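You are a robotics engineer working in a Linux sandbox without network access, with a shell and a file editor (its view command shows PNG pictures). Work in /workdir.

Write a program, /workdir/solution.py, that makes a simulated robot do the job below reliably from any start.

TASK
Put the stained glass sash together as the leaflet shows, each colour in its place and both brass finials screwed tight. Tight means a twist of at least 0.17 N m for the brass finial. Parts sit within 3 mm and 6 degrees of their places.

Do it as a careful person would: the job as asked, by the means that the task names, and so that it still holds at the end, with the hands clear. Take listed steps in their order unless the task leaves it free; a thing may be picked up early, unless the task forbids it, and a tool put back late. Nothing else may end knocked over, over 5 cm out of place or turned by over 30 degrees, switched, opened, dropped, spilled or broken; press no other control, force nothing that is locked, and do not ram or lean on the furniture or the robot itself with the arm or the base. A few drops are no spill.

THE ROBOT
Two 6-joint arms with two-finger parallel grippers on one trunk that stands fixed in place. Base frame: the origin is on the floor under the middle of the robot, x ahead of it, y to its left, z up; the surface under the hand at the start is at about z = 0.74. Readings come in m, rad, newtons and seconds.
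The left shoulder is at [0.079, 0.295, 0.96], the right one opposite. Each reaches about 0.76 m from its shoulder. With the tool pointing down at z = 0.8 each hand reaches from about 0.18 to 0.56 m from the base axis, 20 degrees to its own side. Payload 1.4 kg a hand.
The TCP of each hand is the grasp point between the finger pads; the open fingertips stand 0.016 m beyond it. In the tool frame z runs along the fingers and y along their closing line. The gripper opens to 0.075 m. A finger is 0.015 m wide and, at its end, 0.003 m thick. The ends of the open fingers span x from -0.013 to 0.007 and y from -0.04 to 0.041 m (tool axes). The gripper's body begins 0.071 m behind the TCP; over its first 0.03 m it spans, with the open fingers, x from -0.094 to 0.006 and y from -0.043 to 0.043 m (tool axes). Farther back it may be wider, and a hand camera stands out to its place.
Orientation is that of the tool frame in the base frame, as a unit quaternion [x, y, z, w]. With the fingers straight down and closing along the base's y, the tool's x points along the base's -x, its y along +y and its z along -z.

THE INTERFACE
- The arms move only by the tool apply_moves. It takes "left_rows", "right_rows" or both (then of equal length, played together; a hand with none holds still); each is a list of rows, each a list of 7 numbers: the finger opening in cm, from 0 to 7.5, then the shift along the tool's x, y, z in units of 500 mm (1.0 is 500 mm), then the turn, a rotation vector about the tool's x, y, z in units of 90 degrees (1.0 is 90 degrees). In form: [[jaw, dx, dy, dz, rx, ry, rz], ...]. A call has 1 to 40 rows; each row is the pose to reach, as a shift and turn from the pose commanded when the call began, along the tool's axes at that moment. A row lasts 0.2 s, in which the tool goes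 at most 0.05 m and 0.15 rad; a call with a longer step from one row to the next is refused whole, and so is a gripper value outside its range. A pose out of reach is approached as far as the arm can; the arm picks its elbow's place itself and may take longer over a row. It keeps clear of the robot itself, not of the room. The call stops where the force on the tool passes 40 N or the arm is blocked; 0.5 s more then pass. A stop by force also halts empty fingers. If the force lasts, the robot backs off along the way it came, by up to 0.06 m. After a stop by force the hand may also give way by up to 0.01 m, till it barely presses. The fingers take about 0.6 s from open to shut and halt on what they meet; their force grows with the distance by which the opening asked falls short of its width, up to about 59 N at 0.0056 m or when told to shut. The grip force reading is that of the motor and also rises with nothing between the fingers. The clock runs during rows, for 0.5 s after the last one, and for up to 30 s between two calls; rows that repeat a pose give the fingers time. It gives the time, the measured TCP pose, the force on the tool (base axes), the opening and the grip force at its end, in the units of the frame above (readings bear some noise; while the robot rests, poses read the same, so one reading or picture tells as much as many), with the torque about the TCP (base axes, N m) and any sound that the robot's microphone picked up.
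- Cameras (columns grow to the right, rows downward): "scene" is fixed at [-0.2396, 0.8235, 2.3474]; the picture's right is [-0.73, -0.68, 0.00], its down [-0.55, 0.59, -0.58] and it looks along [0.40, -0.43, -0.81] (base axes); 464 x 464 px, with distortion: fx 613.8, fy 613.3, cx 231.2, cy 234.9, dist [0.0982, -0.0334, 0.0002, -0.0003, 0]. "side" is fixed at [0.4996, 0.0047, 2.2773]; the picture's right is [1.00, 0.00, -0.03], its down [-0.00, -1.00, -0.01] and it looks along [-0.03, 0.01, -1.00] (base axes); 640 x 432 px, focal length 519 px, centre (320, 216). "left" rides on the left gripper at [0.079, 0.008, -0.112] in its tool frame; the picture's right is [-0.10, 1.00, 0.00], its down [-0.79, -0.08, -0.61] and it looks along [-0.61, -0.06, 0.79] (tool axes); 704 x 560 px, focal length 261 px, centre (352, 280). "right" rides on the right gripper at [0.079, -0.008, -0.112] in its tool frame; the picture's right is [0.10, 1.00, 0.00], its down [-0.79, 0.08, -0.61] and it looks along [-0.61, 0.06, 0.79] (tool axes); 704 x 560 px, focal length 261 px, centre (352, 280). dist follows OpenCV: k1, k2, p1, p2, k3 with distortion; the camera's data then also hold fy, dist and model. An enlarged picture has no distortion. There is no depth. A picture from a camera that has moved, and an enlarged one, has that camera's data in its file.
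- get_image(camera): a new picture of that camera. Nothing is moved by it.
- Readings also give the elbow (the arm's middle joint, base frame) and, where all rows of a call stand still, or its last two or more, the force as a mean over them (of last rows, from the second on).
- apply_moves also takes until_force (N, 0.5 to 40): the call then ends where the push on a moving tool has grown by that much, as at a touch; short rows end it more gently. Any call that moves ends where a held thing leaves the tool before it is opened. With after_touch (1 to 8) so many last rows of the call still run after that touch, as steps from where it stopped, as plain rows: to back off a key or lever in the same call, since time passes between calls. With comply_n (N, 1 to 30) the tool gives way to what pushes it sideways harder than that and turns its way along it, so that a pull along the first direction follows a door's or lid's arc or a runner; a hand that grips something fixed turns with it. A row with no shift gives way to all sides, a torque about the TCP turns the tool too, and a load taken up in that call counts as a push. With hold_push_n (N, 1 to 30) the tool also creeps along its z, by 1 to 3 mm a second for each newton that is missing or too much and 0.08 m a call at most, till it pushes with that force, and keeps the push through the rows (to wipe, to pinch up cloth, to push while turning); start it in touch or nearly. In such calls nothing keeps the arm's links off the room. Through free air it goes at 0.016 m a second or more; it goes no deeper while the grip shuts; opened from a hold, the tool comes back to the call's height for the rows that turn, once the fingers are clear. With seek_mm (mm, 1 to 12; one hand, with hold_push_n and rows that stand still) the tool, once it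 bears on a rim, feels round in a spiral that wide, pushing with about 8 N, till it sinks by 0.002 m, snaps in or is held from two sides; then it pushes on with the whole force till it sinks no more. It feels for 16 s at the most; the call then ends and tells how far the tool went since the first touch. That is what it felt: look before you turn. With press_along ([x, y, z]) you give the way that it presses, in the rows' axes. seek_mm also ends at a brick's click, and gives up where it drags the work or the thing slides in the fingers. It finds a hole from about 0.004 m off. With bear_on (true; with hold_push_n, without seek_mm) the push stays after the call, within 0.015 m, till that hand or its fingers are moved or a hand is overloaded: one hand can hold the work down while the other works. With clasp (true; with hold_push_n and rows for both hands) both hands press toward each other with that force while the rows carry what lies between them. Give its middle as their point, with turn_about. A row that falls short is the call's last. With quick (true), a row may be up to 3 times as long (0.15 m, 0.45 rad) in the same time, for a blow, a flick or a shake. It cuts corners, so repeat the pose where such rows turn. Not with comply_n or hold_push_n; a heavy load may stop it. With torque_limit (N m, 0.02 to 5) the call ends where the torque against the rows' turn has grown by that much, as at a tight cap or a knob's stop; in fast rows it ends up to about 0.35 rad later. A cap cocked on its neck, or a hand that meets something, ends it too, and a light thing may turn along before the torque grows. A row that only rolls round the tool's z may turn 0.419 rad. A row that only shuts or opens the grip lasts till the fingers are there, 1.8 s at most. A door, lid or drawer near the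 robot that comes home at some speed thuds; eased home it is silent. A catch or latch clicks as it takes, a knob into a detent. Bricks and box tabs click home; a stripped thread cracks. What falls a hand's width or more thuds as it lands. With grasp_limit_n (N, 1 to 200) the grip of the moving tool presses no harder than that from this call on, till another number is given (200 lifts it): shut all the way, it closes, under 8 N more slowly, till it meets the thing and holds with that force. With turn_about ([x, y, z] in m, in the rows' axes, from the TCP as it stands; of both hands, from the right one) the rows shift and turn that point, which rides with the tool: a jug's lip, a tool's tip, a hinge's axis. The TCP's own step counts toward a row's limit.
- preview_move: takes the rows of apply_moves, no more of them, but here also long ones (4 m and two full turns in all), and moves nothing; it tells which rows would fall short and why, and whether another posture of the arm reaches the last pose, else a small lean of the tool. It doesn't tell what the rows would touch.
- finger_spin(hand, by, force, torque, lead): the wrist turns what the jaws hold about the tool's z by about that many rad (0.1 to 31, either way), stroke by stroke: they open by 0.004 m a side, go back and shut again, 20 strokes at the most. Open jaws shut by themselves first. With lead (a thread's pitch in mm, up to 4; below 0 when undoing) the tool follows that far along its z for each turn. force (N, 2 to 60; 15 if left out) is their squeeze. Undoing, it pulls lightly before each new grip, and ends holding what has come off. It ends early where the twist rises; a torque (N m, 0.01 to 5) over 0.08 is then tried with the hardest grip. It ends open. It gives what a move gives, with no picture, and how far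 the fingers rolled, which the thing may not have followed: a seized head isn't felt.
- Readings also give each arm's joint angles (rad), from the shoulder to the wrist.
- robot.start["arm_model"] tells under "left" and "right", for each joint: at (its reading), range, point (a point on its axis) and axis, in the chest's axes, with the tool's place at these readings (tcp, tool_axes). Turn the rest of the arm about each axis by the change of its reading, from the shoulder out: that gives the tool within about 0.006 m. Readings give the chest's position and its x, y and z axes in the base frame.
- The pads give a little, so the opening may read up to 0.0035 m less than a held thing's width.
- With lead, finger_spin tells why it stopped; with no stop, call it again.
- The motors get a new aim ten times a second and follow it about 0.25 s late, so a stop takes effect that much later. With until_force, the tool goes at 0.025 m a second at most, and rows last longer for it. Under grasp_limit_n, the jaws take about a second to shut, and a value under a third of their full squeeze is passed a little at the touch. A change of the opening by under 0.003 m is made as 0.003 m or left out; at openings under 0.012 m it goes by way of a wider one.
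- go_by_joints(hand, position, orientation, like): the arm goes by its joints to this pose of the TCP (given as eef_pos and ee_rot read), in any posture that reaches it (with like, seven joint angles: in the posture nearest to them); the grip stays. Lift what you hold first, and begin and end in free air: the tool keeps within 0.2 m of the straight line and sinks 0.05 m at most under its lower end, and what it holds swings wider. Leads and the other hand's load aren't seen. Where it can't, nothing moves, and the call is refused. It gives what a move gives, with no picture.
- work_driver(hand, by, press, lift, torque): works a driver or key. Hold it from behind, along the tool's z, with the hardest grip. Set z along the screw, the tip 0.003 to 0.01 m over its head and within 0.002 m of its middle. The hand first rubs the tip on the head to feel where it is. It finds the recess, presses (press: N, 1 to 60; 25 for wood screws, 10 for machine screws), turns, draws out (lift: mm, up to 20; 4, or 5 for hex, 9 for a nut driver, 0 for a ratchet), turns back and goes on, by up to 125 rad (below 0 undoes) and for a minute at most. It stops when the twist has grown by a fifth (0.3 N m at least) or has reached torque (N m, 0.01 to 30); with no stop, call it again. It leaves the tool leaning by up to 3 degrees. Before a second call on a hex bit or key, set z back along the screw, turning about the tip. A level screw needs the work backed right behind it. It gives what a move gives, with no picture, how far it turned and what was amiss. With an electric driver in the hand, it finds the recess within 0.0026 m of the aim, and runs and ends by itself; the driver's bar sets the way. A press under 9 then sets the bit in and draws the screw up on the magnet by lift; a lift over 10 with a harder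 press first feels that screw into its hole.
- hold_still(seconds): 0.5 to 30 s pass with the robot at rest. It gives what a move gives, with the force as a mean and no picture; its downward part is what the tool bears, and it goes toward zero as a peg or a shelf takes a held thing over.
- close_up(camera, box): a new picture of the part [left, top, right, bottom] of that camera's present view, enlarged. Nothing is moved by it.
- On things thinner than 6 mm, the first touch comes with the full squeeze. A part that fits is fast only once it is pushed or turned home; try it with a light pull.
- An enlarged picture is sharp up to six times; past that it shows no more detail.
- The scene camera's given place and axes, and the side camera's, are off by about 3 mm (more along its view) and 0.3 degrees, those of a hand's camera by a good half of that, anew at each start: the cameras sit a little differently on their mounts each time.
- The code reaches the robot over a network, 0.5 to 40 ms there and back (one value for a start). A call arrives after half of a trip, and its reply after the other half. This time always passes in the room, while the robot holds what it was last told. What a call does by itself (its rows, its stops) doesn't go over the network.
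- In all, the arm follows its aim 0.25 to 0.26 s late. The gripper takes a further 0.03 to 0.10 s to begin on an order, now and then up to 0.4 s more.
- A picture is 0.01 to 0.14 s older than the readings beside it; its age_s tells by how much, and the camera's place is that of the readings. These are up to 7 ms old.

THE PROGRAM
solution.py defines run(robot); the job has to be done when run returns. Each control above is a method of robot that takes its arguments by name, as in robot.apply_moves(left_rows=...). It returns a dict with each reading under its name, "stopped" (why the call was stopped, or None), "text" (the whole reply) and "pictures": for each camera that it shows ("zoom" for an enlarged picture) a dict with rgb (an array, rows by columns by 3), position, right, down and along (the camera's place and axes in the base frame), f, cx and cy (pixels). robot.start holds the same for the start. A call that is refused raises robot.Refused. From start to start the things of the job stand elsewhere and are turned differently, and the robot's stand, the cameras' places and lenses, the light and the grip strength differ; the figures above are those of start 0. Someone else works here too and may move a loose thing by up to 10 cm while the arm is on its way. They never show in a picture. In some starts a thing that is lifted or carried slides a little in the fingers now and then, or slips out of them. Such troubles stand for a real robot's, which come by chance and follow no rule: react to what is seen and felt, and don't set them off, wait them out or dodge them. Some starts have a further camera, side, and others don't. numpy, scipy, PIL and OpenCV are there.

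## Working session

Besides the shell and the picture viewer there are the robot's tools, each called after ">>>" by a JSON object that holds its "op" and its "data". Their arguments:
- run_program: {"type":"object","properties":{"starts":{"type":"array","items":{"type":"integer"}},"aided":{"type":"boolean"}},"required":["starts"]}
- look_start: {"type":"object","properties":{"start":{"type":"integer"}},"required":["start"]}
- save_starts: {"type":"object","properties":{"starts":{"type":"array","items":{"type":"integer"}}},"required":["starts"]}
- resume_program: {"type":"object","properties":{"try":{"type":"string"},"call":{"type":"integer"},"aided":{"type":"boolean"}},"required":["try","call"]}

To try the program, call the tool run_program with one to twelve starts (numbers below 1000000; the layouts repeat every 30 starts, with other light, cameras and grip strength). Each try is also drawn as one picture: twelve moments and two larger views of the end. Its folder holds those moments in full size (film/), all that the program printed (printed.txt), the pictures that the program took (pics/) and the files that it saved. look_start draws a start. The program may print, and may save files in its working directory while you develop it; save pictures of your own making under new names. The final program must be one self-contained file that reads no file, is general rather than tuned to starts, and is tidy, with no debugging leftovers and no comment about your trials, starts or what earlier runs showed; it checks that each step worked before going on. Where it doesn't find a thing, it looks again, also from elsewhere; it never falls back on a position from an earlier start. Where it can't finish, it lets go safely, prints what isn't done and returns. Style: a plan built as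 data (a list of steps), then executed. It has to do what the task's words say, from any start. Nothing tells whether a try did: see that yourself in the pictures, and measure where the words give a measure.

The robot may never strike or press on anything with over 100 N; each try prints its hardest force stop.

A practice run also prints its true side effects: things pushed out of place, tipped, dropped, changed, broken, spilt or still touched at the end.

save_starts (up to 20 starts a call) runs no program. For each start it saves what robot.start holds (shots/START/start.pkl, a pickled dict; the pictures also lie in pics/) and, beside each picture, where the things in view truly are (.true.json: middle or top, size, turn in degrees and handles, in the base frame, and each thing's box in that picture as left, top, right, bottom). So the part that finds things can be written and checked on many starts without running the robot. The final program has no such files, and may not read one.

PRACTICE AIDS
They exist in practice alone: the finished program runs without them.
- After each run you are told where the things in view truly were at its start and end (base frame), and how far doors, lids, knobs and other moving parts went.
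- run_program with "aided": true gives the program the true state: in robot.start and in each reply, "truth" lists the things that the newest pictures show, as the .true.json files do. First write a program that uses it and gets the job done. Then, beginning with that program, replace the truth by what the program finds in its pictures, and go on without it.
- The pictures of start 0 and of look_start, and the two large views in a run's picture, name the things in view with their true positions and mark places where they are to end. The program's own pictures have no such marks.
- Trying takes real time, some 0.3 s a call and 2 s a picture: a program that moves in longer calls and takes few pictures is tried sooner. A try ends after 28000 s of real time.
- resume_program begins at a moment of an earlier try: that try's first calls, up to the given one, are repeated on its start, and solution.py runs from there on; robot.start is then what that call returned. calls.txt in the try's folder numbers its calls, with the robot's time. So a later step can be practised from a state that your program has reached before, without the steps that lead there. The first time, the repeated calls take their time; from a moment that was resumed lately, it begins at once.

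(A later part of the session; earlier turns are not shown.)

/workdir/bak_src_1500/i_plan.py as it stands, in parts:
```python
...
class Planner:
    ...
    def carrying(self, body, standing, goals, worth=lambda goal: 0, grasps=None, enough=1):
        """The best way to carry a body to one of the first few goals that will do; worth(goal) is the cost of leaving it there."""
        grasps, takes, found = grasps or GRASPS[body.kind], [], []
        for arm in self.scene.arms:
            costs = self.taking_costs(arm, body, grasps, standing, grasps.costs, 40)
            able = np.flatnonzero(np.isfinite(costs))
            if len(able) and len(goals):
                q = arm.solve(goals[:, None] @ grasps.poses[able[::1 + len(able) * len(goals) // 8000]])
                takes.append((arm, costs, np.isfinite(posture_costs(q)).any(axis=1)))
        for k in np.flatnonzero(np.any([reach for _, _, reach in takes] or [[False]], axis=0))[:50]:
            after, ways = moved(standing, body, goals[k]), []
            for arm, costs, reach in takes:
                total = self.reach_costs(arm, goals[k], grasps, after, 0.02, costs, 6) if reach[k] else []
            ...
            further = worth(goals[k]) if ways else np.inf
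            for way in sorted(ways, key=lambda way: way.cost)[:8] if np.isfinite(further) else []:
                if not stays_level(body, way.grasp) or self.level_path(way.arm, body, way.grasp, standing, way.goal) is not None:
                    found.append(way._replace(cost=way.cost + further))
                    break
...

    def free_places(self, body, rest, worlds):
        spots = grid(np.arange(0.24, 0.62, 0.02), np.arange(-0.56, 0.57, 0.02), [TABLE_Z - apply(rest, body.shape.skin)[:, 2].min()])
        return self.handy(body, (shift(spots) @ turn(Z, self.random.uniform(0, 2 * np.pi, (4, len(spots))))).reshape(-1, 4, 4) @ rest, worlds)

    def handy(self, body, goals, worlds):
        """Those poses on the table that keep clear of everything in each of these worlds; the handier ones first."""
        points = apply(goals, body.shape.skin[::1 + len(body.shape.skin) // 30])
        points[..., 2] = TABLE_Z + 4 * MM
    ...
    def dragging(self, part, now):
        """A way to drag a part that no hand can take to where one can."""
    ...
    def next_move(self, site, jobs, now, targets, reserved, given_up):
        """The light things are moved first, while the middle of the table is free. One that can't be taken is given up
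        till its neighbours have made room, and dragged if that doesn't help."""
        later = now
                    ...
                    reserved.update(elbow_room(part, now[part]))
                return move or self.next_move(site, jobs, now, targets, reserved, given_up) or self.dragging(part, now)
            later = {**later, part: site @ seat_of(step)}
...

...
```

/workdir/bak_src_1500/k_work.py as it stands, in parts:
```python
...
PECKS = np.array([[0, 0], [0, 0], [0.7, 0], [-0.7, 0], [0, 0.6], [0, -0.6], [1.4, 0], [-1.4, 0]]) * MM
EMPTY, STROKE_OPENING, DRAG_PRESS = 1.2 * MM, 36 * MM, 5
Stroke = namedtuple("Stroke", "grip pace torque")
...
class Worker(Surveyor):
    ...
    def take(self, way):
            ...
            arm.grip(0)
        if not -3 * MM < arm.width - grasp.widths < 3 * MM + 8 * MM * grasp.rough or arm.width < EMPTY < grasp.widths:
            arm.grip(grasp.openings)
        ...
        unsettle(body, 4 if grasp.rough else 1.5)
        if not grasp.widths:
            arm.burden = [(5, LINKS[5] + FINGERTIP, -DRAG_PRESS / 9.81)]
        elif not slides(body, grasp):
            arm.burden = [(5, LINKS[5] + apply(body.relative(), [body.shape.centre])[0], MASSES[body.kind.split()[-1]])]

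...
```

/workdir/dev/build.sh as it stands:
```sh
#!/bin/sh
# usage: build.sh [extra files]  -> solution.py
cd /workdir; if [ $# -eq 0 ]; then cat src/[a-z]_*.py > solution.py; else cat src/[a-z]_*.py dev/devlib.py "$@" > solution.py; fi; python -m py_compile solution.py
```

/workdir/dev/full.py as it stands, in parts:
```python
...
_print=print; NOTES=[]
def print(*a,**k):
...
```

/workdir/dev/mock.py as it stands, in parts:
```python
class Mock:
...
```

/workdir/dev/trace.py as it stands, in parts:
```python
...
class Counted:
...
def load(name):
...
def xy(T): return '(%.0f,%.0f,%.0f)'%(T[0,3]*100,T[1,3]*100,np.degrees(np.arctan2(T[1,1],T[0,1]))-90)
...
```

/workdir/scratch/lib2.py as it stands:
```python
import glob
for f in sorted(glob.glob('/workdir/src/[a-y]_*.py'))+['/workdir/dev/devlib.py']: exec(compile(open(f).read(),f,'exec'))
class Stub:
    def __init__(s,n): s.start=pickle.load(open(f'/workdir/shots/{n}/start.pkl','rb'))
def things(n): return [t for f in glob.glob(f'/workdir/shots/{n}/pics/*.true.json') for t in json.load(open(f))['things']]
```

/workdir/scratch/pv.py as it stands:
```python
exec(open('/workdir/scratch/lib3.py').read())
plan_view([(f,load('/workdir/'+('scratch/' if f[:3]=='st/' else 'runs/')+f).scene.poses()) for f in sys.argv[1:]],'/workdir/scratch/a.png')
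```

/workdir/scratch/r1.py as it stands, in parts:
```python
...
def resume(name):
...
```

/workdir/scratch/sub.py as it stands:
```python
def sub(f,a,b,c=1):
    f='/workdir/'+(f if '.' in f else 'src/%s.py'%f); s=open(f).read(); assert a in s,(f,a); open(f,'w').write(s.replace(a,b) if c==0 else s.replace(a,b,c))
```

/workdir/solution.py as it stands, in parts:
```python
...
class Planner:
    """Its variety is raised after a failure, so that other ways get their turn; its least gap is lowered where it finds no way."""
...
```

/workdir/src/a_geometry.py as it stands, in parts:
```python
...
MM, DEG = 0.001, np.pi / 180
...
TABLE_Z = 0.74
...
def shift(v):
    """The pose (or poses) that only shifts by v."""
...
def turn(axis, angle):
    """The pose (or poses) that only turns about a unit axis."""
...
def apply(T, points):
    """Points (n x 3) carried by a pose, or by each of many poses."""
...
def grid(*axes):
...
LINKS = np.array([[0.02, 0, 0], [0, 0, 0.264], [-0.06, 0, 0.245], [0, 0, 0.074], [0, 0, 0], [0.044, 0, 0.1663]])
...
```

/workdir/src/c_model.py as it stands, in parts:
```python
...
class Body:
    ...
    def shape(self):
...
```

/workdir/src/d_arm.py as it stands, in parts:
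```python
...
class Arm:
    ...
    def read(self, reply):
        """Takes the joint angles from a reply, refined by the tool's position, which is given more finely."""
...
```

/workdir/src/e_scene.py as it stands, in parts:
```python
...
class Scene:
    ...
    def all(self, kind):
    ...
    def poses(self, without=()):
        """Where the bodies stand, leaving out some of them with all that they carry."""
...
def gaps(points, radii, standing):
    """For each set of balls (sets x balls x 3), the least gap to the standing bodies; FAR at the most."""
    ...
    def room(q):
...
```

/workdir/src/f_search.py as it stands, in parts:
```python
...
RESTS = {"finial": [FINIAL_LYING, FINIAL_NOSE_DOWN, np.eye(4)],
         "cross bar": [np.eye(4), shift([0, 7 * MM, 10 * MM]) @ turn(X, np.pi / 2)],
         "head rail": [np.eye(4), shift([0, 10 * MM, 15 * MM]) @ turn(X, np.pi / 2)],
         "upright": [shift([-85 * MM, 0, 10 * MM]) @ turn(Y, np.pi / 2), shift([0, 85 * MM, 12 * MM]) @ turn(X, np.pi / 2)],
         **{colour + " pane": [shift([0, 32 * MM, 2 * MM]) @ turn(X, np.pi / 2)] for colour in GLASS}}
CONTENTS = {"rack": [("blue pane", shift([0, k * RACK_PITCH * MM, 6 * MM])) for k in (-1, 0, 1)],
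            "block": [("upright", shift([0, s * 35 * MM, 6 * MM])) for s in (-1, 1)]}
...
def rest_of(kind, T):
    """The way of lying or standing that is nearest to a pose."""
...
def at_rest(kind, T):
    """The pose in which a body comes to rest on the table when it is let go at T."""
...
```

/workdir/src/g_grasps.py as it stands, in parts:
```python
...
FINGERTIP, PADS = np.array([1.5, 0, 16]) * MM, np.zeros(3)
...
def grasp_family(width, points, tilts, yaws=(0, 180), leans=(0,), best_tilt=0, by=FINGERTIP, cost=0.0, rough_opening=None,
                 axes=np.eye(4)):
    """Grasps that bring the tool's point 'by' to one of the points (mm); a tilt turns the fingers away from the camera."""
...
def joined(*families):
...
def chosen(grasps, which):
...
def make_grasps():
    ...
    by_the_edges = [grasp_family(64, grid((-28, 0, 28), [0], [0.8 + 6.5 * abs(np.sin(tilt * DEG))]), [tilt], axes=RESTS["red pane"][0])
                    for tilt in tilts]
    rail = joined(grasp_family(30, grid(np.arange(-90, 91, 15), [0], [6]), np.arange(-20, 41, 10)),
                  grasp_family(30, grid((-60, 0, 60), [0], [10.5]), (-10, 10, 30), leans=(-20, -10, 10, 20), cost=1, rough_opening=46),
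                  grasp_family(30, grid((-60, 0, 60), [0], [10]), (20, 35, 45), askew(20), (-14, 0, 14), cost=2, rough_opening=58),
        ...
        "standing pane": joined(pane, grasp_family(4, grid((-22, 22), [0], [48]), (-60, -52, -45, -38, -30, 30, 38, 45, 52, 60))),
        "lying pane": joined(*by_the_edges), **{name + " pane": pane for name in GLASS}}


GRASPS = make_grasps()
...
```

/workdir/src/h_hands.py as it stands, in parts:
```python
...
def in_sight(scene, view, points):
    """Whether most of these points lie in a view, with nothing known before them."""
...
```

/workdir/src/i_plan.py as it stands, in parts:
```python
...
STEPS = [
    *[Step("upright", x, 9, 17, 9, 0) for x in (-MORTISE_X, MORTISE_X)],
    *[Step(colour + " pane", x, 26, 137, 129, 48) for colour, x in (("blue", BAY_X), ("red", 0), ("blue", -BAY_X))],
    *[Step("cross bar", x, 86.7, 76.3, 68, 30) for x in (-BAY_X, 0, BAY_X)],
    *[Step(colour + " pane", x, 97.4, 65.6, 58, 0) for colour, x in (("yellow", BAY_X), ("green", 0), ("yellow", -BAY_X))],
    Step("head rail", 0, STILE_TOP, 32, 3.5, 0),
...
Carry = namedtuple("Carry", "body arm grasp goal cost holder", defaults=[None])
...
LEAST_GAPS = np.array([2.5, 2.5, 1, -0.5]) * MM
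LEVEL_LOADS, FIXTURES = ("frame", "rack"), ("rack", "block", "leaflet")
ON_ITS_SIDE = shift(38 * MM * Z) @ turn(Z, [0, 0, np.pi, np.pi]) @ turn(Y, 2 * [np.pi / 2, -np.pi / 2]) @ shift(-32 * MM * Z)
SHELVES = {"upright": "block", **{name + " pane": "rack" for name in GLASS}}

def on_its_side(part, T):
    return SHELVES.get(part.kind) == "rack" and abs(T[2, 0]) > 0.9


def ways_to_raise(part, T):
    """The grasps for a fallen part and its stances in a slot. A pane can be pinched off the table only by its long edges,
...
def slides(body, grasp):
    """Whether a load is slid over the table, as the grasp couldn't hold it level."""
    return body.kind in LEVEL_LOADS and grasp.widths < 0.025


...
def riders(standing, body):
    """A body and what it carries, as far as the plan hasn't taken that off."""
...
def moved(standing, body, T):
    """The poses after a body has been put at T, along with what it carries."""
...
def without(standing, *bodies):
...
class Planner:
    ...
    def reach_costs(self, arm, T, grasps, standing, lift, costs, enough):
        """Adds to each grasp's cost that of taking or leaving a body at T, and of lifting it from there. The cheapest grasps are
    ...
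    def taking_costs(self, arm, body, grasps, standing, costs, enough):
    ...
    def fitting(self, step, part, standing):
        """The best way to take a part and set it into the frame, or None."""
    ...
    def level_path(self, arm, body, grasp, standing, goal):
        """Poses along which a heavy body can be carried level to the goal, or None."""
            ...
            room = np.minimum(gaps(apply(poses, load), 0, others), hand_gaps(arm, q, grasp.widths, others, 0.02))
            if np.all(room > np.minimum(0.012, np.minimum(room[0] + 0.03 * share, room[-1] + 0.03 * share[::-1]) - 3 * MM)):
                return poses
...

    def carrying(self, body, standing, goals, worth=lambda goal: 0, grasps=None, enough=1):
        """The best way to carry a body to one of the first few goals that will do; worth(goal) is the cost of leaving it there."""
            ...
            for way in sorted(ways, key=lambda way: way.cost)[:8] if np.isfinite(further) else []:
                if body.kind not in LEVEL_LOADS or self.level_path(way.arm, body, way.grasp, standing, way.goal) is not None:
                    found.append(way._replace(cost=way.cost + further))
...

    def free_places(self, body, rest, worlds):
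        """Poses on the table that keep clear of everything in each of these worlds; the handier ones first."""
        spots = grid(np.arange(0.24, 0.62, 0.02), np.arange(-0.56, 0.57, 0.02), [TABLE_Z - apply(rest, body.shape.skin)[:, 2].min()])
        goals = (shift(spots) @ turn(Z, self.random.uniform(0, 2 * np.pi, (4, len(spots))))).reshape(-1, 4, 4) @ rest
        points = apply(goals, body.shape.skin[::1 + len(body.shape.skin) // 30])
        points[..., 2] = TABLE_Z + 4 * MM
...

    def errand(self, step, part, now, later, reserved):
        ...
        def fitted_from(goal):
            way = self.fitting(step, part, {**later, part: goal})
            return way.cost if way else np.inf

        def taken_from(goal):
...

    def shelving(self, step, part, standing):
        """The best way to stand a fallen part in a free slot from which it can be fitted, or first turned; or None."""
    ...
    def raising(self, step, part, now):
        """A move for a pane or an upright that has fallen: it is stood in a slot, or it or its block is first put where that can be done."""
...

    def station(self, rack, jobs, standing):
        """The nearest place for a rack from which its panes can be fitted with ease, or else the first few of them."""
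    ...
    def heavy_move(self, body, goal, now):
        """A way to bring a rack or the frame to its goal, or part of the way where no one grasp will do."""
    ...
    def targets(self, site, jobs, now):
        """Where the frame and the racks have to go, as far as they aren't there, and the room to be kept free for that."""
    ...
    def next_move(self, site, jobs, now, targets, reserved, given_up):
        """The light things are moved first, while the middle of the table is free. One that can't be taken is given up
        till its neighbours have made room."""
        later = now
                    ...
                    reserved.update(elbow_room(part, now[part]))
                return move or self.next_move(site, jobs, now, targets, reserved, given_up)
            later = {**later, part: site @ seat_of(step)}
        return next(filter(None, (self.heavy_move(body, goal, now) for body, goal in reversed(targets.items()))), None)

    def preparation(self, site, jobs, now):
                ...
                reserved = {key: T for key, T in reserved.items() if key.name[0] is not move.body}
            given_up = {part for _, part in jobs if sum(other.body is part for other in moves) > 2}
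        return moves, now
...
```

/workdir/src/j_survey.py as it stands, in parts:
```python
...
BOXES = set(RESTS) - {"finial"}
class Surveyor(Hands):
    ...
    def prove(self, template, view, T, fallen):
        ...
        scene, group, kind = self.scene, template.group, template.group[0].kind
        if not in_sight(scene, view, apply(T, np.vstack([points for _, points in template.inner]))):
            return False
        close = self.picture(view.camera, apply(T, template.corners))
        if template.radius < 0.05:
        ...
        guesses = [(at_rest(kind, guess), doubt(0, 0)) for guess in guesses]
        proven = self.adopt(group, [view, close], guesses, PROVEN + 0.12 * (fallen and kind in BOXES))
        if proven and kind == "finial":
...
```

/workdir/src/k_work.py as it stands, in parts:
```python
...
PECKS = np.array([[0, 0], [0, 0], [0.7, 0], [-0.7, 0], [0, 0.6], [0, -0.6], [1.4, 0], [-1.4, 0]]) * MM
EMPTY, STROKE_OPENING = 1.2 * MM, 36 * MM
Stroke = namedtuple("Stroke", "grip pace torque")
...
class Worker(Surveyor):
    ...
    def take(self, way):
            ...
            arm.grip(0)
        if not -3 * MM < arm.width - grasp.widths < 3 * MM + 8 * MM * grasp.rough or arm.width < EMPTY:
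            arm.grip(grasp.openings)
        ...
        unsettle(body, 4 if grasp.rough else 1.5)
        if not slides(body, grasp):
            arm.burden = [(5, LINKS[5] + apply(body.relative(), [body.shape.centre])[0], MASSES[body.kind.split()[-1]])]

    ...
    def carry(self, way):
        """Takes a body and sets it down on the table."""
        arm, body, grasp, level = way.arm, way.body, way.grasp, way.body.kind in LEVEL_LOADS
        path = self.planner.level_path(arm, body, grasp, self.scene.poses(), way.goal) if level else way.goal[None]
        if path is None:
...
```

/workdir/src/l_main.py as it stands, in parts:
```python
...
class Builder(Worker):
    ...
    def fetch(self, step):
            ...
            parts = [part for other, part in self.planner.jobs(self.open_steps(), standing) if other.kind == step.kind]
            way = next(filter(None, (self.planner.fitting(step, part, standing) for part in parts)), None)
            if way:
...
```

```bash
cd /workdir; export OMP_NUM_THREADS=1; rm -rf bak_src_1540; cp -r src bak_src_1540; cat > scratch/e1.py <<'E'
exec(open('/workdir/scratch/sub.py').read())
sub('g_grasps','''                    for tilt in tilts]
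    rail =''','''                    for tilt in tilts]
    pressed = [grasp_family(0, [[0, 0, 8 + tilt / 10]], [tilt], range(0, 360, 20), axes=RESTS["red pane"][0]) for tilt in range(0, 51, 10)]
    rail =''')
sub('g_grasps','''"lying pane": joined(*by_the_edges), **''','''"lying pane": joined(*by_the_edges), "pressed pane": joined(*pressed)._replace(openings=np.zeros(108), rough=np.ones(108, bool)),
        **''')
sub('i_plan','''    """Whether a load is slid over the table, as the grasp couldn't hold it level."""
    return body.kind in LEVEL_LOADS and grasp.widths < 0.025
''','''    """Whether a load is slid over the table: the grasp couldn't hold it level, or shut fingers only bear on it."""
    return grasp.widths < (0.025 if body.kind in LEVEL_LOADS else 1 * MM)


def stays_level(body, grasp):
    return body.kind in LEVEL_LOADS or slides(body, grasp)
''')
sub('i_plan','''                if body.kind not in LEVEL_LOADS or self.level_path(''','''                if not stays_level(body, way.grasp) or self.level_path(''')
sub('i_plan','''            if np.all(room > np.minimum(0.012, np.minimum(room[0] + 0.03 * share, room[-1] + 0.03 * share[::-1]) - 3 * MM)):''',
'''            growth = 0.03 * share * (body.kind in LEVEL_LOADS)
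            if np.all(room > np.minimum(0.012, np.minimum(room[0] + growth, room[-1] + growth[::-1]) - 3 * MM)):''')
sub('i_plan','''        """Poses on the table that keep clear of everything in each of these worlds; the handier ones first."""
        spots =''','''        spots =''')
sub('i_plan','''        goals = (shift(spots) @ turn(Z, self.random.uniform(0, 2 * np.pi, (4, len(spots))))).reshape(-1, 4, 4) @ rest
''','''        return self.handy(body, (shift(spots) @ turn(Z, self.random.uniform(0, 2 * np.pi, (4, len(spots))))).reshape(-1, 4, 4) @ rest, worlds)

    def handy(self, body, goals, worlds):
        """Those poses on the table that keep clear of everything in each of these worlds; the handier ones first."""
''')
sub('i_plan','''    def station(self''','''    def dragging(self, step, part, now):
        """A way to drag a fallen pane with the fingertips to where it can be raised."""
        def raised_from(goal):
            way = self.raising(step, part, {**now, part: at_rest(part.kind, goal)})
            return way.cost if way else np.inf

        goals = self.handy(part, shift(grid(*[np.arange(-0.1, 0.11, 0.02)] * 2, [0])) @ now[part], [now])
        return self.carrying(part, now, goals, raised_from, GRASPS["pressed pane"]) if SHELVES.get(part.kind) == "rack" else None

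    def station(self''')
sub('i_plan','''        till its neighbours have made room."""''','''        till its neighbours have made room, and dragged if that doesn't help."""''')
sub('i_plan','''return move or self.next_move(site, jobs, now, targets, reserved, given_up)''','''return move or self.next_move(site, jobs, now, targets, reserved, given_up) or self.dragging(step, part, now)''')
sub('k_work','''EMPTY, STROKE_OPENING = 1.2 * MM, 36 * MM''','''EMPTY, STROKE_OPENING, DRAG_PRESS = 1.2 * MM, 36 * MM, 5''')
sub('k_work','''or arm.width < EMPTY:''','''or arm.width < EMPTY < grasp.widths:''')
sub('k_work','''        if not slides(body, grasp):
''','''        if not grasp.widths:
            arm.burden = [(5, LINKS[5] + FINGERTIP, -DRAG_PRESS / 9.81)]
        elif not slides(body, grasp):
''')
sub('k_work','''        arm, body, grasp, level = way.arm, way.body, way.grasp, way.body.kind in LEVEL_LOADS
''','''        arm, body, grasp, level = way.arm, way.body, way.grasp, stays_level(way.body, way.grasp)
''')
sub('j_survey','''        if not in_sight(scene, view, apply(T, np.vstack([points for _, points in template.inner]))):
            return False
''','''        inner, may_lean = apply(T, np.vstack([points for _, points in template.inner])), fallen and kind in BOXES
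        if not in_sight(scene, view, inner) or may_lean and gaps(inner[None], 0, scene.poses())[0] < -1 * MM:
            return False
''')
sub('j_survey','''PROVEN + 0.12 * (fallen and kind in BOXES))''','''PROVEN + 0.12 * may_lean)''')
E
python scratch/e1.py; for f in 036_start263/fail_0365.pkl 036_start273/fail_0392.pkl 036_start287/fail_0246.pkl 036_start347/fail_0338.pkl; do echo == $f; timeout 280 python scratch/r1.py $f 1 2>&1 | grep -v "locate\|travel\|watch" | cut -c1-170 | head -24; done
```

```text
== 036_start263/fail_0365.pkl
[0 0s w0] TASK 5 set in the red pane at 0 mm
[0 0s w5] site (33,-2,-269) bad 1 1s redR~ redR redR
[0 0s w7] site (33,-2,-269) bad 1 2s redR~ redR redR
[0 0s w9] site (33,-3,80) bad 1 2s fraL redR~ redR redR
[0 0s w12] site (37,-4,90) bad 1 2s redR~ redR redR fraL
[0 0s w14] site (33,-1,90) bad 1 2s fraL redR~ redR redR
[0 0s w16] site (36,-1,80) bad 1 2s fraL redR~ redR redR
[0 0s w18] site (37,-5,80) bad 1 2s redR~ redR redR fraL
[0 0s w20] site (34,-4,90) bad 1 2s redR~ redR redR fraR
[0 0s w20] CARRY red pane to (44,-16,-190)
[1 0s w20] take red pane right hand grasp [ -1.  23.  31.  43.  84. -93.] rough at [ 41.4 -19.4  74.1]
[3 0s w20]   look r red pane 0.60 d[ 0. -0.  0.  0.  0.  0.]
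[5 0s w20]   look r red pane 0.60 d[ 0. -0.  0.  0.  0.  0.]
[6 0s w20]   settle 0 [0.03 0.02 0.01] -> [0.03 0.02 0.01] [ 0.   -0.01  0.  ]
[7 0s w20]   width 0.0 force 0
[14 0s w20]   look r red pane 0.60 d[0. 0. 0. 0. 0. 0.]
[14 0s w20]   down at (44,-16,-200)
[14 0s w21] site (33,-2,-269) bad 0 1s redR redR redR
[14 0s w21] CARRY red pane to (45,-11,-244)
[14 0s w21] take red pane right hand grasp [-27.  16.  32.  90.  -8.  -8.]  at [ 45.4 -13.4  74.2]
[16 0s w22]   look r red pane 0.60 d[0. 0. 0. 0. 0. 0.]
[18 0s w22]   look r red pane 0.60 d[0. 0. 0. 0. 0. 0.]
[19 0s w22]   settle 0 [0.02 0.09 0.03] -> [0.02 0.09 0.03] [0.03 0.   0.01]
[20 0s w22]   width 64.0 force 0
== 036_start273/fail_0392.pkl
[0 0s w0] TASK 5 set in the red pane at 0 mm
[0 0s w92] site (37,1,90) bad 1 88s 
[0 0s w181] site (37,1,90) bad 1 89s 
[0 0s w266] site (37,1,90) bad 1 85s fraL
== 036_start287/fail_0246.pkl
Still running in the background as job /tmp/bash_jobs.1000/3a06848b43be (pid 13259).
```

```bash
cd /workdir; export OMP_NUM_THREADS=1; kill -- -$(cat /tmp/bash_jobs.1000/3a06848b43be/pid) 2>/dev/null; cat > scratch/u2.py <<'E'
exec(open('/workdir/scratch/r1.py').read().split("if __name__")[0])
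for f in ['036_start273/fail_0392.pkl','036_start287/fail_0246.pkl','036_start347/fail_0338.pkl','036_start263/fail_0365.pkl']:
    W=resume(f); now=W.scene.poses(); P=W.planner; P.least_gap=LEAST_GAPS[0]; P.variety=0
    b=[b for b in W.scene.bodies if 'pane' in b.kind and not b.carrier][0]; step=STEPS[3]
    goals=P.handy(b, shift(grid(*[np.arange(-0.1, 0.11, 0.02)] * 2, [0])) @ now[b], [now])
    g=GRASPS['pressed pane']
    print(f,len(goals),'press',[np.isfinite(P.taking_costs(a,b,g,now,g.costs,200)).sum() for a in W.arms])
    for G in goals[:8]:
        st={**now,b:at_rest(b.kind,G)}; t=time.time(); gg=GRASPS['lying pane']
        n=[np.isfinite(P.taking_costs(a,b,gg,st,gg.costs,200)).sum() for a in W.arms]
        s=P.shelving(step,b,st); t1=time.time(); r=P.raising(step,b,st)
        print('  ',(100*(G-now[b])[:2,3]).round(),n,bool(s),bool(r),'%.1f %.1f'%(t1-t,time.time()-t1))
    print('  slots',[(xy(now[h]@slot),) for h in W.scene.all('rack') for _,slot in CONTENTS['rack'] if gaps(apply(now[h] @ slot, [[0, 0, 0.03]])[None], 0, without(now, b))[0] > 0])
E
timeout 500 python scratch/u2.py 2>&1 | tail -50 | cut -c1-200
```

```text
[0 0s w0] ### 036_start273/fail_0392.pkl 37 press [np.int64(1), np.int64(48)]
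[0 0s w2] ###    [8. 4.] [np.int64(3), np.int64(81)] False False 0.1 2.1
[0 0s w5] ###    [6. 0.] [np.int64(1), np.int64(91)] False False 0.1 2.7
[0 0s w8] ###    [ 8. -2.] [np.int64(0), np.int64(91)] False False 0.1 2.5
[0 0s w10] ###    [8. 6.] [np.int64(4), np.int64(74)] False False 0.1 2.4
[0 0s w13] ###    [10.  8.] [np.int64(3), np.int64(56)] False False 0.1 2.3
[0 0s w15] ###    [6. 6.] [np.int64(7), np.int64(83)] False False 0.1 2.3
[0 0s w17] ###    [8. 8.] [np.int64(6), np.int64(68)] False False 0.1 2.1
[0 0s w19] ###    [6. 4.] [np.int64(5), np.int64(89)] False False 0.1 2.2
[0 0s w19] ###   slots [('(32,29,-268)',), ('(39,-25,-89)',)]
[0 0s w19] ### 036_start287/fail_0246.pkl 22 press [np.int64(3), np.int64(52)]
[0 0s w22] ###    [10. -4.] [np.int64(1), np.int64(44)] False False 0.1 2.3
[0 0s w24] ###    [10. -8.] [np.int64(0), np.int64(34)] False False 0.0 2.4
[0 0s w27] ###    [2. 8.] [np.int64(11), np.int64(62)] False False 0.1 2.5
[0 0s w29] ###    [-2.  6.] [np.int64(0), np.int64(27)] False False 0.1 2.5
[0 0s w32] ###    [2. 6.] [np.int64(4), np.int64(59)] False False 0.1 2.3
[0 0s w34] ###    [10. -6.] [np.int64(0), np.int64(40)] False False 0.0 2.4
[0 0s w37] ###    [ 8. -4.] [np.int64(1), np.int64(48)] False False 0.1 2.3
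[0 0s w39] ###    [ 10. -10.] [np.int64(0), np.int64(32)] False False 0.0 2.2
[0 0s w39] ###   slots [('(42,-27,-257)',), ('(44,28,75)',)]
[0 0s w39] ### 036_start347/fail_0338.pkl 33 press [np.int64(0), np.int64(59)]
[0 0s w41] ###    [6. 2.] [np.int64(0), np.int64(72)] False False 0.1 2.3
[0 0s w44] ###    [10. -2.] [np.int64(0), np.int64(58)] False False 0.1 2.0
[0 0s w46] ###    [ 8. -8.] [np.int64(0), np.int64(56)] False False 0.1 2.1
[0 0s w48] ###    [ 8. -4.] [np.int64(0), np.int64(61)] False False 0.1 2.1
[0 0s w50] ###    [ 8. -2.] [np.int64(0), np.int64(64)] False False 0.1 2.4
[0 0s w52] ###    [2. 6.] [np.int64(3), np.int64(84)] False False 0.1 1.7
[0 0s w54] ###    [4. 2.] [np.int64(1), np.int64(76)] False False 0.1 1.6
[0 0s w56] ###    [8. 2.] [np.int64(0), np.int64(66)] False False 0.1 2.1
[0 0s w56] ###   slots [('(43,28,75)',), ('(42,-27,-257)',)]
[0 0s w56] ### 036_start263/fail_0365.pkl 23 press [np.int64(4), np.int64(26)]
[0 0s w57] ###    [ 4. 10.] [np.int64(0), np.int64(4)] False True 0.0 0.7
[0 0s w57] ###    [ 6. 10.] [np.int64(0), np.int64(7)] False True 0.0 0.2
[0 0s w58] ###    [4. 8.] [np.int64(0), np.int64(4)] False True 0.0 0.5
[0 0s w58] ###    [ 8. 10.] [np.int64(2), np.int64(12)] False True 0.0 0.3
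[0 0s w59] ###    [6. 4.] [np.int64(1), np.int64(18)] False True 0.0 0.6
[0 0s w59] ###    [6. 8.] [np.int64(0), np.int64(8)] False True 0.0 0.2
[0 0s w59] ###    [8. 8.] [np.int64(1), np.int64(11)] False True 0.0 0.2
[0 0s w59] ###    [6. 6.] [np.int64(0), np.int64(9)] False True 0.0 0.3
[0 0s w59] ###   slots [('(51,-28,-73)',), ('(37,24,75)',)]
```

```bash
cd /workdir; export OMP_NUM_THREADS=1; cat > scratch/u3.py <<'E'
exec(open('/workdir/scratch/r1.py').read().split("if __name__")[0])
W=resume('036_start273/fail_0392.pkl'); now=W.scene.poses(); P=W.planner; P.least_gap=LEAST_GAPS[0]; P.variety=0
b=[b for b in W.scene.bodies if 'pane' in b.kind and not b.carrier][0]; g=GRASPS['lying pane']
for rack in W.scene.all('rack'):
  side=np.sign(now[rack][1,3]); arm=W.arms[int(side<0)]
  free=[s for _,s in CONTENTS['rack'] if gaps(apply(now[rack] @ s, [[0, 0, 0.03]])[None], 0, without(now, b))[0] > 0][0]
  _print('rack',xy(now[rack]),'slot',xy(now[rack]@free))
  only={o:now[o] for o in riders(now,rack)}
  for dyaw in (0,30,60,90,-30,-60,-90,180):
    row=[]
    for y in (.2,.3,.4):
      for x in np.arange(.28,.6,.04):
        T=shift([x,side*y,TABLE_Z])@turn(Z,dyaw*DEG)@shift(-now[rack][:3,3])@now[rack]; st=moved(only,rack,T); n=0
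        for stance in ON_ITS_SIDE:
            st[b]=T@free@stance; n+=np.isfinite(P.reach_costs(arm,st[b],g,st,.04,g.costs,100)).sum()
        row.append('%2d'%n)
      row.append('|')
    _print('%4d'%dyaw,' '.join(row))
E
timeout 500 python scratch/u3.py 2>&1 | tail -50 | cut -c1-200
```

```text
rack (38,29,-268) slot (32,29,-268)
   0  0  0  0  0  0  2 10 10 |  0  0  0  0  0  0  4 10 |  0  0  0  0  0  0  8 10 |
  30  0  0  0  0 30 30 22 10 |  0  0  0  0  8 10 10 10 |  0  0  0  0  0  4 10 10 |
  60  0  0 20 20 20 20 22 24 |  0  0 20 24 28 30 30 30 |  0  0 30 30 30 30 30 30 |
  90 10  6  4  4  4  4  4  4 | 18 16 16 14 10  4  2  0 | 20 20 20 20 20 18 14  0 |
 -30  0  0  0  0  0  2 10 10 |  0  0  0  0  2 10 10 10 |  0  0  0 30 30 26 10 10 |
 -60  0  0 30 30 30 30 28 22 |  0  0 20 28 30 30 30 30 | 20 20 20 20 20 24 28 30 |
 -90 20 20 20 20 20 20 22  8 | 20 18 16 16 12  6  0  0 | 12 12  8  6  6  6  6  6 |
 180  0  0  2  6  6  6  6  6 |  0  0  0  2  6  6  6  6 |  0  0  2  4  6  6  6  6 |
rack (33,-25,-89) slot (39,-25,-89)
   0  0  0  2  6  6  6  6  6 |  0  0  0  4  6  6  6  6 |  0  0  2  6  6  6  6  6 |
  30  0  0  2  6  6  6  6  6 |  0  0  2  6  6  6  6  6 |  0  6  6  6  6  6  6  6 |
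  60  0  4  6  6  6  6  6  6 |  8  6  6  6  6  6  6  6 | 14 12  6  6  6  6  6  6 |
  90  8  8  6  6  6  6  6  6 | 18 16 14 10  6  0  0  0 | 20 20 20 20 20 18 12  0 |
 -30  0  0  6  6  6  6  6  6 |  0  0  2  6  6  6  6  6 |  0  0  2  6  6  6  6  6 |
 -60 14 12  8  4  4  4  4  6 |  6  4  6  6  6  6  6  6 |  0  2  6  6  6  6  6  6 |
 -90 20 20 20 20 18 16 10  0 | 18 16 14 10  8  2  0  0 |  6  6  4  4  4  4  4  4 |
 180  0  0  0  0  0  4 10 10 |  0  0  0  0  0  0  8 10 |  0  0  0  0  0  4 10 10 |
```

```bash
cd /workdir; export OMP_NUM_THREADS=1; python - <<'E'
exec(open('/workdir/scratch/sub.py').read())
s=open('src/i_plan.py').read()
a=s.index('    def shelving(self'); b=s.index('    def station(self')
s=s[:a]+'''    def shelving(self, step, part, standing, in_hand=False):
        """The best way to stand a fallen part in a free slot from which it can be fitted, or first turned; or None."""
        (grasps, stances), ways = ways_to_raise(part, standing[part]), []
        slots = [(holder, slot) for holder in self.scene.all(SHELVES[part.kind]) for _, slot in CONTENTS[holder.kind]
                 if gaps(apply(standing[holder] @ slot, [[0, 0, 0.03]])[None], 0, without(standing, part))[0] > 0]
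        for arm in self.scene.arms:
            costs = grasps.costs if in_hand else self.taking_costs(arm, part, grasps, standing, grasps.costs, 60)
            for (holder, slot), stance in itertools.product(slots, stances) if np.isfinite(costs).any() else []:
                after = {**standing, part: standing[holder] @ slot @ stance}
                total = self.reach_costs(arm, after[part], grasps, after, 0.04, costs, 1)
                if np.isfinite(total).any():
                    ways.append((Carry(part, arm, chosen(grasps, total.argmin()), slot @ stance, total.min(), holder), after))
        return next((way for way, after in sorted(ways, key=lambda pair: pair[0].cost)
                     if self.fitting(step, part, after) or on_its_side(part, after[part]) and self.shelving(step, part, after)), None)

    def raising(self, step, part, now):
        """A move for a pane or an upright that has fallen: it is stood in a slot, or it or a holder is first put where that can be done."""
        def putting(body, goals, grasps=None, in_hand=False):
            return self.carrying(body, now, goals, lambda goal: cost_of(self.shelving(step, part, moved(now, body, goal), in_hand)), grasps)

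        rest, holders = rest_of(part.kind, now[part]), self.scene.all(SHELVES[part.kind])
        if not self.shelving(step, part, now, in_hand=True):
            return first(putting(holder, self.places_near(holder, now, np.arange(-90, 91, 30) * DEG), in_hand=True) for holder in holders)
        return (self.shelving(step, part, now) or putting(part, self.free_places(part, rest, [now]), ways_to_raise(part, rest)[0])
                or first(putting(block, self.free_places(block, np.eye(4), [now])) for block in holders if len(riders(now, block)) == 1 and block.kind == "block"))

    def dragging(self, part, now):
        """A way to drag a pane that no hand can take to where one can."""
        def taken_from(T):
            return min(self.taking_costs(arm, part, grasps, {**now, part: T}, grasps.costs, 2).min() for arm in self.scene.arms)

        grasps = GRASPS["lying pane"]
        if SHELVES.get(part.kind) != "rack" or np.isfinite(taken_from(now[part])):
            return None
        return self.carrying(part, now, self.places_near(part, now, [0]), lambda goal: taken_from(at_rest(part.kind, goal)),
                             GRASPS["pressed pane"], enough=5)

'''+s[b:]
open('src/i_plan.py','w').write(s)
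sub('i_plan','self.dragging(step, part, now)','self.dragging(part, now)')
sub('i_plan','''    def handy(self''','''    def places_near(self, body, standing, yaws):
        x, y, yaw = grid(*[np.arange(-0.1, 0.11, 0.02)] * 2, yaws).T
        return self.handy(body, shift(np.column_stack([x, y, 0 * x])) @ standing[body] @ turn(Z, yaw), [standing])

    def handy(self''')
sub('i_plan','''def on_its_side(''','''def first(ways):
    return next(filter(None, ways), None)


def cost_of(way):
    return way.cost if way else np.inf


def on_its_side(''')
sub('i_plan','''            way = self.fitting(step, part, {**later, part: goal})
            return way.cost if way else np.inf
''','''            return cost_of(self.fitting(step, part, {**later, part: goal}))
''')
sub('i_plan','''next(filter(None, (self.heavy_move(body, goal, now) for body, goal in reversed(targets.items()))), None)''','''first(self.heavy_move(body, goal, now) for body, goal in reversed(targets.items()))''')
sub('l_main','''next(filter(None, (self.planner.fitting(step, part, standing) for part in parts)), None)''','''first(self.planner.fitting(step, part, standing) for part in parts)''')
sub('i_plan','for other in moves) > 2}','for other in moves) > 3}')
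E
grep -n "\bfirst\b *[,=]\|, first\b\|(first" src/*.py | head -20
for f in 036_start263/fail_0365.pkl 036_start273/fail_0392.pkl ; do (echo == $f; timeout 200 python scratch/r1.py $f 1 2>&1 | grep "site\|CARRY\|take\|###\|TASK" | cut -c1-130 | head -24) > /tmp/o_$(basename $f).txt & done; wait; cat /tmp/o_fail_0365.pkl.txt /tmp/o_fail_0392.pkl.txt
for f in 036_start287/fail_0246.pkl 036_start347/fail_0338.pkl ; do (echo == $f; timeout 200 python scratch/r1.py $f 1 2>&1 | grep "site\|CARRY\|take\|###\|TASK" | cut -c1-130 | head -24) > /tmp/o_$(basename $f).txt & done; wait; cat /tmp/o_fail_0246.pkl.txt /tmp/o_fail_0338.pkl.txt
```

```text
src/e_scene.py:133:    for sample, (first, second) in itertools.product(samples, (trees, trees[::-1])):
src/e_scene.py:134:        route = grow(first, sample)
src/h_hands.py:97:        scene, first = self.scene, bodies[0]
src/h_hands.py:99:        before, tried, ambiguous = scene.save(), [], first.kind == "finial" and not first.carrier
src/h_hands.py:100:        for mm, astray, other in [(leeway, [], ()), (4, [], ()), (leeway, arms, ()), (11, [], ()), *[(4, [], way) for way in other_poses(first)]]:
src/h_hands.py:102:                first.put(first.carrier, *other)
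src/h_hands.py:111:                evidence = sum(bore_evidence(scene, view, first) for view in views)
src/i_plan.py:407:        """The light things are moved first, while the middle of the table is free. One that can't be taken is given up
src/k_work.py:13:    """Judges by the firm strokes, newest first, each as the height before it and whether it reached the torque. A tight finial
== 036_start263/fail_0365.pkl
[0 0s w0] TASK 5 set in the red pane at 0 mm
[0 0s w5] site (33,-2,-269) bad 0 1s redR~ redL redR redR
[0 0s w5] CARRY red pane to (44,-18,-190)
[1 0s w5] take red pane right hand grasp [ -1.  23.  31.  43.  84. -93.] rough at [ 41.4 -19.4  74.1]
[14 0s w6] site (33,-2,-269) bad 0 1s redR redR redR
[14 0s w6] CARRY red pane to (43,-8,88)
[14 0s w6] take red pane right hand grasp [-3. 15. 32. 90.  4.  4.]  at [ 45.4 -15.4  74.2]
[28 0s w7] take red pane right hand grasp [-35.  16.  32.  89.  16.  16.]  at [46.  -8.  74.2]
[55 0s w8] take red pane right hand grasp [-29.   0.  69.   0. 155.   0.]  at [ 51.  -28.5  78.4]
[83 0s w10] take red pane right hand grasp [ -9.   0.  70.   0. 165.   0.]  at [ 51.  -28.5  77.8]
== 036_start273/fail_0392.pkl
[0 0s w0] TASK 5 set in the red pane at 0 mm
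[0 0s w7] site (37,1,90) bad 0 3s racL redR~ redR redL redR
[0 0s w7] CARRY rack to (46,29,62)
[0 0s w7] take rack left hand grasp [-19.  60.  27.   0. 180.   0.]  at [38.4 28.8 75. ]
[13 0s w7] CARRY red pane to (53,-16,-91)
[13 0s w7] take red pane right hand grasp [  -1.   23.   32.  -11.  122. -122.] rough at [ 44.1 -22.3  74.5]
[26 0s w9] site (37,1,90) bad 0 1s redR redL redR
[26 0s w9] CARRY red pane to (49,-8,86)
[26 0s w9] take red pane right hand grasp [  -3.   16.   32.  -16.  119. -119.]  at [ 50.1 -16.4  74.2]
[40 0s w10] take red pane left hand grasp [  37.   15.   32.  -30. -110.  110.]  at [52.  -8.  74.2]
[70 0s w11] take red pane right hand grasp [  33.    0.   60.   -0. -142.   -0.]  at [41.1 31.6 78.4]
[98 0s w13] take red pane right hand grasp [   1.   -0.   70. -177.    0.   31.]  at [ 39.4 -24.7  77.8]
== 036_start287/fail_0246.pkl
[0 0s w0] TASK 5 set in the red pane at 0 mm
[0 0s w7] site (33,1,80) bad 0 3s racL redR~ redR redL redR
[0 0s w7] CARRY rack to (51,27,75)
[0 0s w7] take rack left hand grasp [ 21.  60.  27.   0. 180.   0.]  at [49.3 26.6 75. ]
[13 0s w7] CARRY red pane to (55,-20,-50)
[13 0s w7] take red pane right hand grasp [  -1.   23.   32.   10.  110. -114.] rough at [ 44.5 -20.4  74.5]
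[27 0s w10] site (33,1,80) bad 0 3s redR redL redL
[27 0s w10] CARRY red pane to (59,9,26)
[27 0s w10] take red pane right hand grasp [ -36.   16.   32.  -34.  107. -107.]  at [ 52.5 -22.4  74.2]
[41 0s w10] take red pane left hand grasp [-37.  15.  32.  88.  24.  24.]  at [60.   6.  74.2]
[71 0s w12] take red pane left hand grasp [-34.   0.  59.   0. 128.   0.]  at [45.5 28.1 78.4]
[102 0s w14] take red pane right hand grasp [   9.   -0.   70. -178.    0.   23.]  at [ 41.6 -26.8  77.8]
== 036_start347/fail_0338.pkl
[0 0s w0] TASK 5 set in the red pane at 0 mm
[0 0s w7] site (33,-0,80) bad 1 4s racL redR~
[0 0s w10] site (33,-0,80) bad 0 2s racL redR~ redR redL redR
[0 0s w10] CARRY rack to (51,17,15)
[0 0s w10] take rack left hand grasp [-19.  60.  27.   0. 180.   0.]  at [49.3 26.6 75. ]
[14 0s w10] CARRY red pane to (56,-26,-79)
[14 0s w10] take red pane right hand grasp [  1.  23.  32.  91. -24.   8.] rough at [ 46.9 -26.8  74.4]
[27 0s w12] site (33,-0,80) bad 0 1s redR redL redR
[27 0s w12] CARRY red pane to (49,-25,-255)
[27 0s w12] take red pane right hand grasp [ -28.   15.   32.   -5.  125. -125.]  at [ 52.8 -26.7  74.2]
[41 0s w12] take red pane left hand grasp [ 39.  15.  32.  84. -39. -39.]  at [ 52.  -24.   74.2]
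[70 0s w13] take red pane right hand grasp [  33.    0.   60.   -0. -142.   -0.]  at [49.7 22.4 78.4]
[95 0s w17] take red pane right hand grasp [   9.   -0.   70. -178.    0.   23.]  at [ 41.6 -26.8  77.8]
```

```bash
cd /workdir; export OMP_NUM_THREADS=1; sed -i 's/\bfirst(/first_of(/' src/i_plan.py src/l_main.py; python - <<'E'
s=open('/workdir/src/i_plan.py').read()
a=s.index('        rest, holders = rest_of(part.kind'); b=s.index('    def dragging(self')
s=s[:a]+'''        def places_for(holder):
            if holder.kind == "rack":
                return self.places_near(holder, now, np.arange(-90, 91, 30) * DEG)
            return self.free_places(holder, np.eye(4), [now]) if len(riders(now, holder)) == 1 else []

        rest = rest_of(part.kind, now[part])
        if self.shelving(step, part, now, in_hand=True):
            return self.shelving(step, part, now) or putting(part, self.free_places(part, rest, [now]), ways_to_raise(part, rest)[0])
        return first_of(putting(holder, places_for(holder), in_hand=True) for holder in self.scene.all(SHELVES[part.kind]))

'''+s[b:]
open('/workdir/src/i_plan.py','w').write(s)
E
cat scratch/sts.sh; ls -t scratch/*.out scratch/*.txt 2>/dev/null | head; (timeout 570 python scratch/st.py rp 0:14 > /tmp/rp.txt 2>&1 & timeout 570 python scratch/st.py ru 0:14 > /tmp/ru.txt 2>&1; wait); cut -c1-200 /tmp/rp.txt /tmp/ru.txt | tail -40
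```

```text
cat $* | sort -k1,1 -k2,2n | awk '$3!="OK" || ($6!="[]" && !($6~/dropped/ && $0!~/,/)) {print; next} {n++; t+=$5} END {print n" clean, mean cpu",t/(n+1e-9)}' | cut -c1-190 | tail -25
scratch/o1.txt
scratch/o2.txt
scratch/st_c.txt
scratch/st_d.txt
scratch/st_b.txt
scratch/st_a.txt
scratch/mock.txt
scratch/pa.txt
scratch/pb.txt
rp 0 OK 627 59s ['dropped yellow pane']
rp 1 OK 591 51s ['dropped green pane']
rp 2 OK 605 54s ['dropped blue pane']
rp 3 OK 648 54s ['dropped red pane']
rp 4 OK 614 57s ['dropped yellow pane']
rp 5 OK 607 66s ['dropped blue pane']
rp 6 OK 581 49s ['dropped yellow pane']
rp 7 OK 581 48s ['dropped green pane']
rp 8 OK 620 59s ['dropped red pane']
ru 0 OK 579 58s ['dropped upright']
ru 1 FAIL@3 126 81s ['dropped upright', 'no hand can bring the upright to its seat', "Trouble('no hand can bring the upright to its"]
ru 2 OK 574 64s ['dropped upright']
ru 3 OK 567 59s ['dropped upright']
ru 4 OK 617 69s ['dropped upright']
ru 5 OK 608 69s ['dropped upright']
ru 6 OK 597 56s ['dropped upright']
ru 7 OK 546 49s ['dropped upright']
```

```bash
cd /workdir; export OMP_NUM_THREADS=1; grep -n "def raising" -A 18 src/i_plan.py; grep -n "DROPPED\|site\|###" scratch/st/ru1.log | cut -c1-150 | head -20; python scratch/pv.py st/ru1_fail2.pkl 2>&1 | tail -3
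```

```text
306:    def raising(self, step, part, now):
307-        """A move for a pane or an upright that has fallen: it is stood in a slot, or it or a holder is first put where that can be done."""
308-        def putting(body, goals, grasps=None, in_hand=False):
309-            return self.carrying(body, now, goals, lambda goal: cost_of(self.shelving(step, part, moved(now, body, goal), in_hand)), grasps)
310-
311-        def places_for(holder):
312-            if holder.kind == "rack":
313-                return self.places_near(holder, now, np.arange(-90, 91, 30) * DEG)
314-            return self.free_places(holder, np.eye(4), [now]) if len(riders(now, holder)) == 1 else []
315-
316-        rest = rest_of(part.kind, now[part])
317-        if self.shelving(step, part, now, in_hand=True):
318-            return self.shelving(step, part, now) or putting(part, self.free_places(part, rest, [now]), ways_to_raise(part, rest)[0])
319-        return first_of(putting(holder, places_for(holder), in_hand=True) for holder in self.scene.all(SHELVES[part.kind]))
320-
321-    def dragging(self, part, now):
322-        """A way to drag a pane that no hand can take to where one can."""
323-        def taken_from(T):
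324-            return min(self.taking_costs(arm, part, grasps, {**now, part: T}, grasps.costs, 2).min() for arm in self.scene.arms)
3:[4 0s w85] site (33,2,90) bad 0 3s croR croL croL heaR finR fraL!
77:[126 0s w102] DROPPED upright (41,21,-174) [-1.  0.  0.]
78:[126 0s w102] ### Couldn't set in the upright at 43.7 mm yet: dropped upright.
80:[126 0s w103] site (33,2,-270) bad 1 1s 
81:[126 0s w104] site (33,2,90) bad 13 0s 
82:[126 0s w105] site (37,1,90) bad 1 1s fraL
83:[126 0s w106] site (37,2,80) bad 13 0s 
84:[126 0s w107] site (37,-1,90) bad 1 1s fraR
85:[126 0s w108] site (34,1,90) bad 1 1s fraL
86:[126 0s w109] site (33,-1,70) bad 1 1s fraL
87:[126 0s w110] site (37,4,90) bad 13 0s 
88:[126 0s w110] site (33,2,-270) bad 1 1s 
89:[126 0s w111] site (33,2,-270) bad 1 1s 
90:[126 0s w112] site (37,1,90) bad 1 1s fraL
91:[126 0s w113] site (37,2,80) bad 13 0s 
92:[126 0s w114] site (37,-1,90) bad 1 1s fraR
93:[126 0s w115] site (34,1,90) bad 1 1s fraL
94:[126 0s w116] site (33,-1,70) bad 1 1s fraR
95:[126 0s w117] site (37,4,90) bad 13 0s 
96:[126 0s w117] site (33,2,-270) bad 1 1s 
```

View /workdir/scratch/a.png

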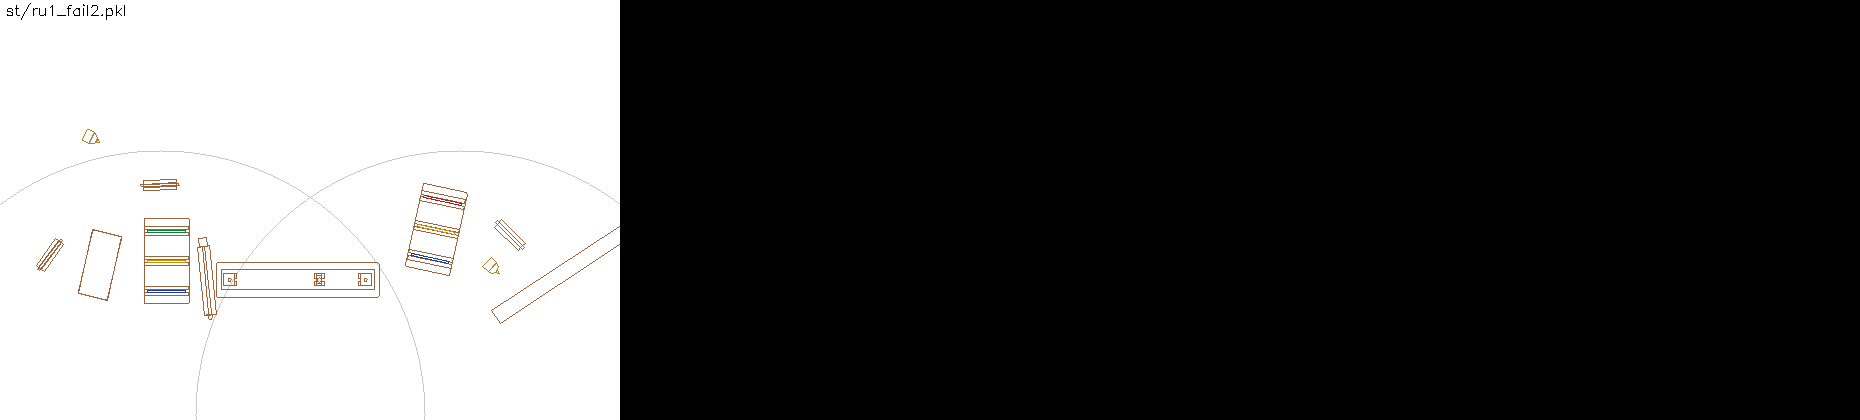

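```bash
cd /workdir; export OMP_NUM_THREADS=1; cat > scratch/u4.py <<'E'
exec(open('/workdir/scratch/r1.py').read().split("if __name__")[0])
m=Mock(1); ROBOT[0]=Counted(m); W=load('/workdir/scratch/st/ru1_fail2.pkl'); now=W.scene.poses(); P=W.planner; P.least_gap=LEAST_GAPS[0]; P.variety=0
b=[b for b in W.scene.all('upright') if not b.carrier][0]; g=GRASPS['lying upright']; step=STEPS[1]
print([np.isfinite(P.taking_costs(a,b,g,now,g.costs,200)).sum() for a in W.arms], bool(P.shelving(step,b,now,True)), len(P.free_places(b,rest_of('upright',now[b]),[now])))
print({o.kind:round(1000*gaps(apply(now[b],b.shape.skin)[None],0,{o:now[o]})[0]) for o in now if o is not b})
E
python scratch/u4.py 2>&1 | tail
```

```text
[0 0s w0] ### [np.int64(0), np.int64(0)] True 1064
[0 0s w0] ### {'frame': 3, 'rack': 17, 'cross bar': 30, 'head rail': 30, 'finial': 30, 'block': 30, 'upright': 30, 'blue pane': 30, 'red pane': 30, 'yellow pane': 24, 'green pane': 26}
```

```bash
cd /workdir; export OMP_NUM_THREADS=1
sed -i 's/^NODROP=.*/NODROP={}/' dev/drop.py; sh dev/build.sh dev/trace.py dev/full.py dev/drop.py; python -c "import ast;ast.parse(open('solution.py').read())"; wc -l solution.py
```

```text
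2759 solution.py
```

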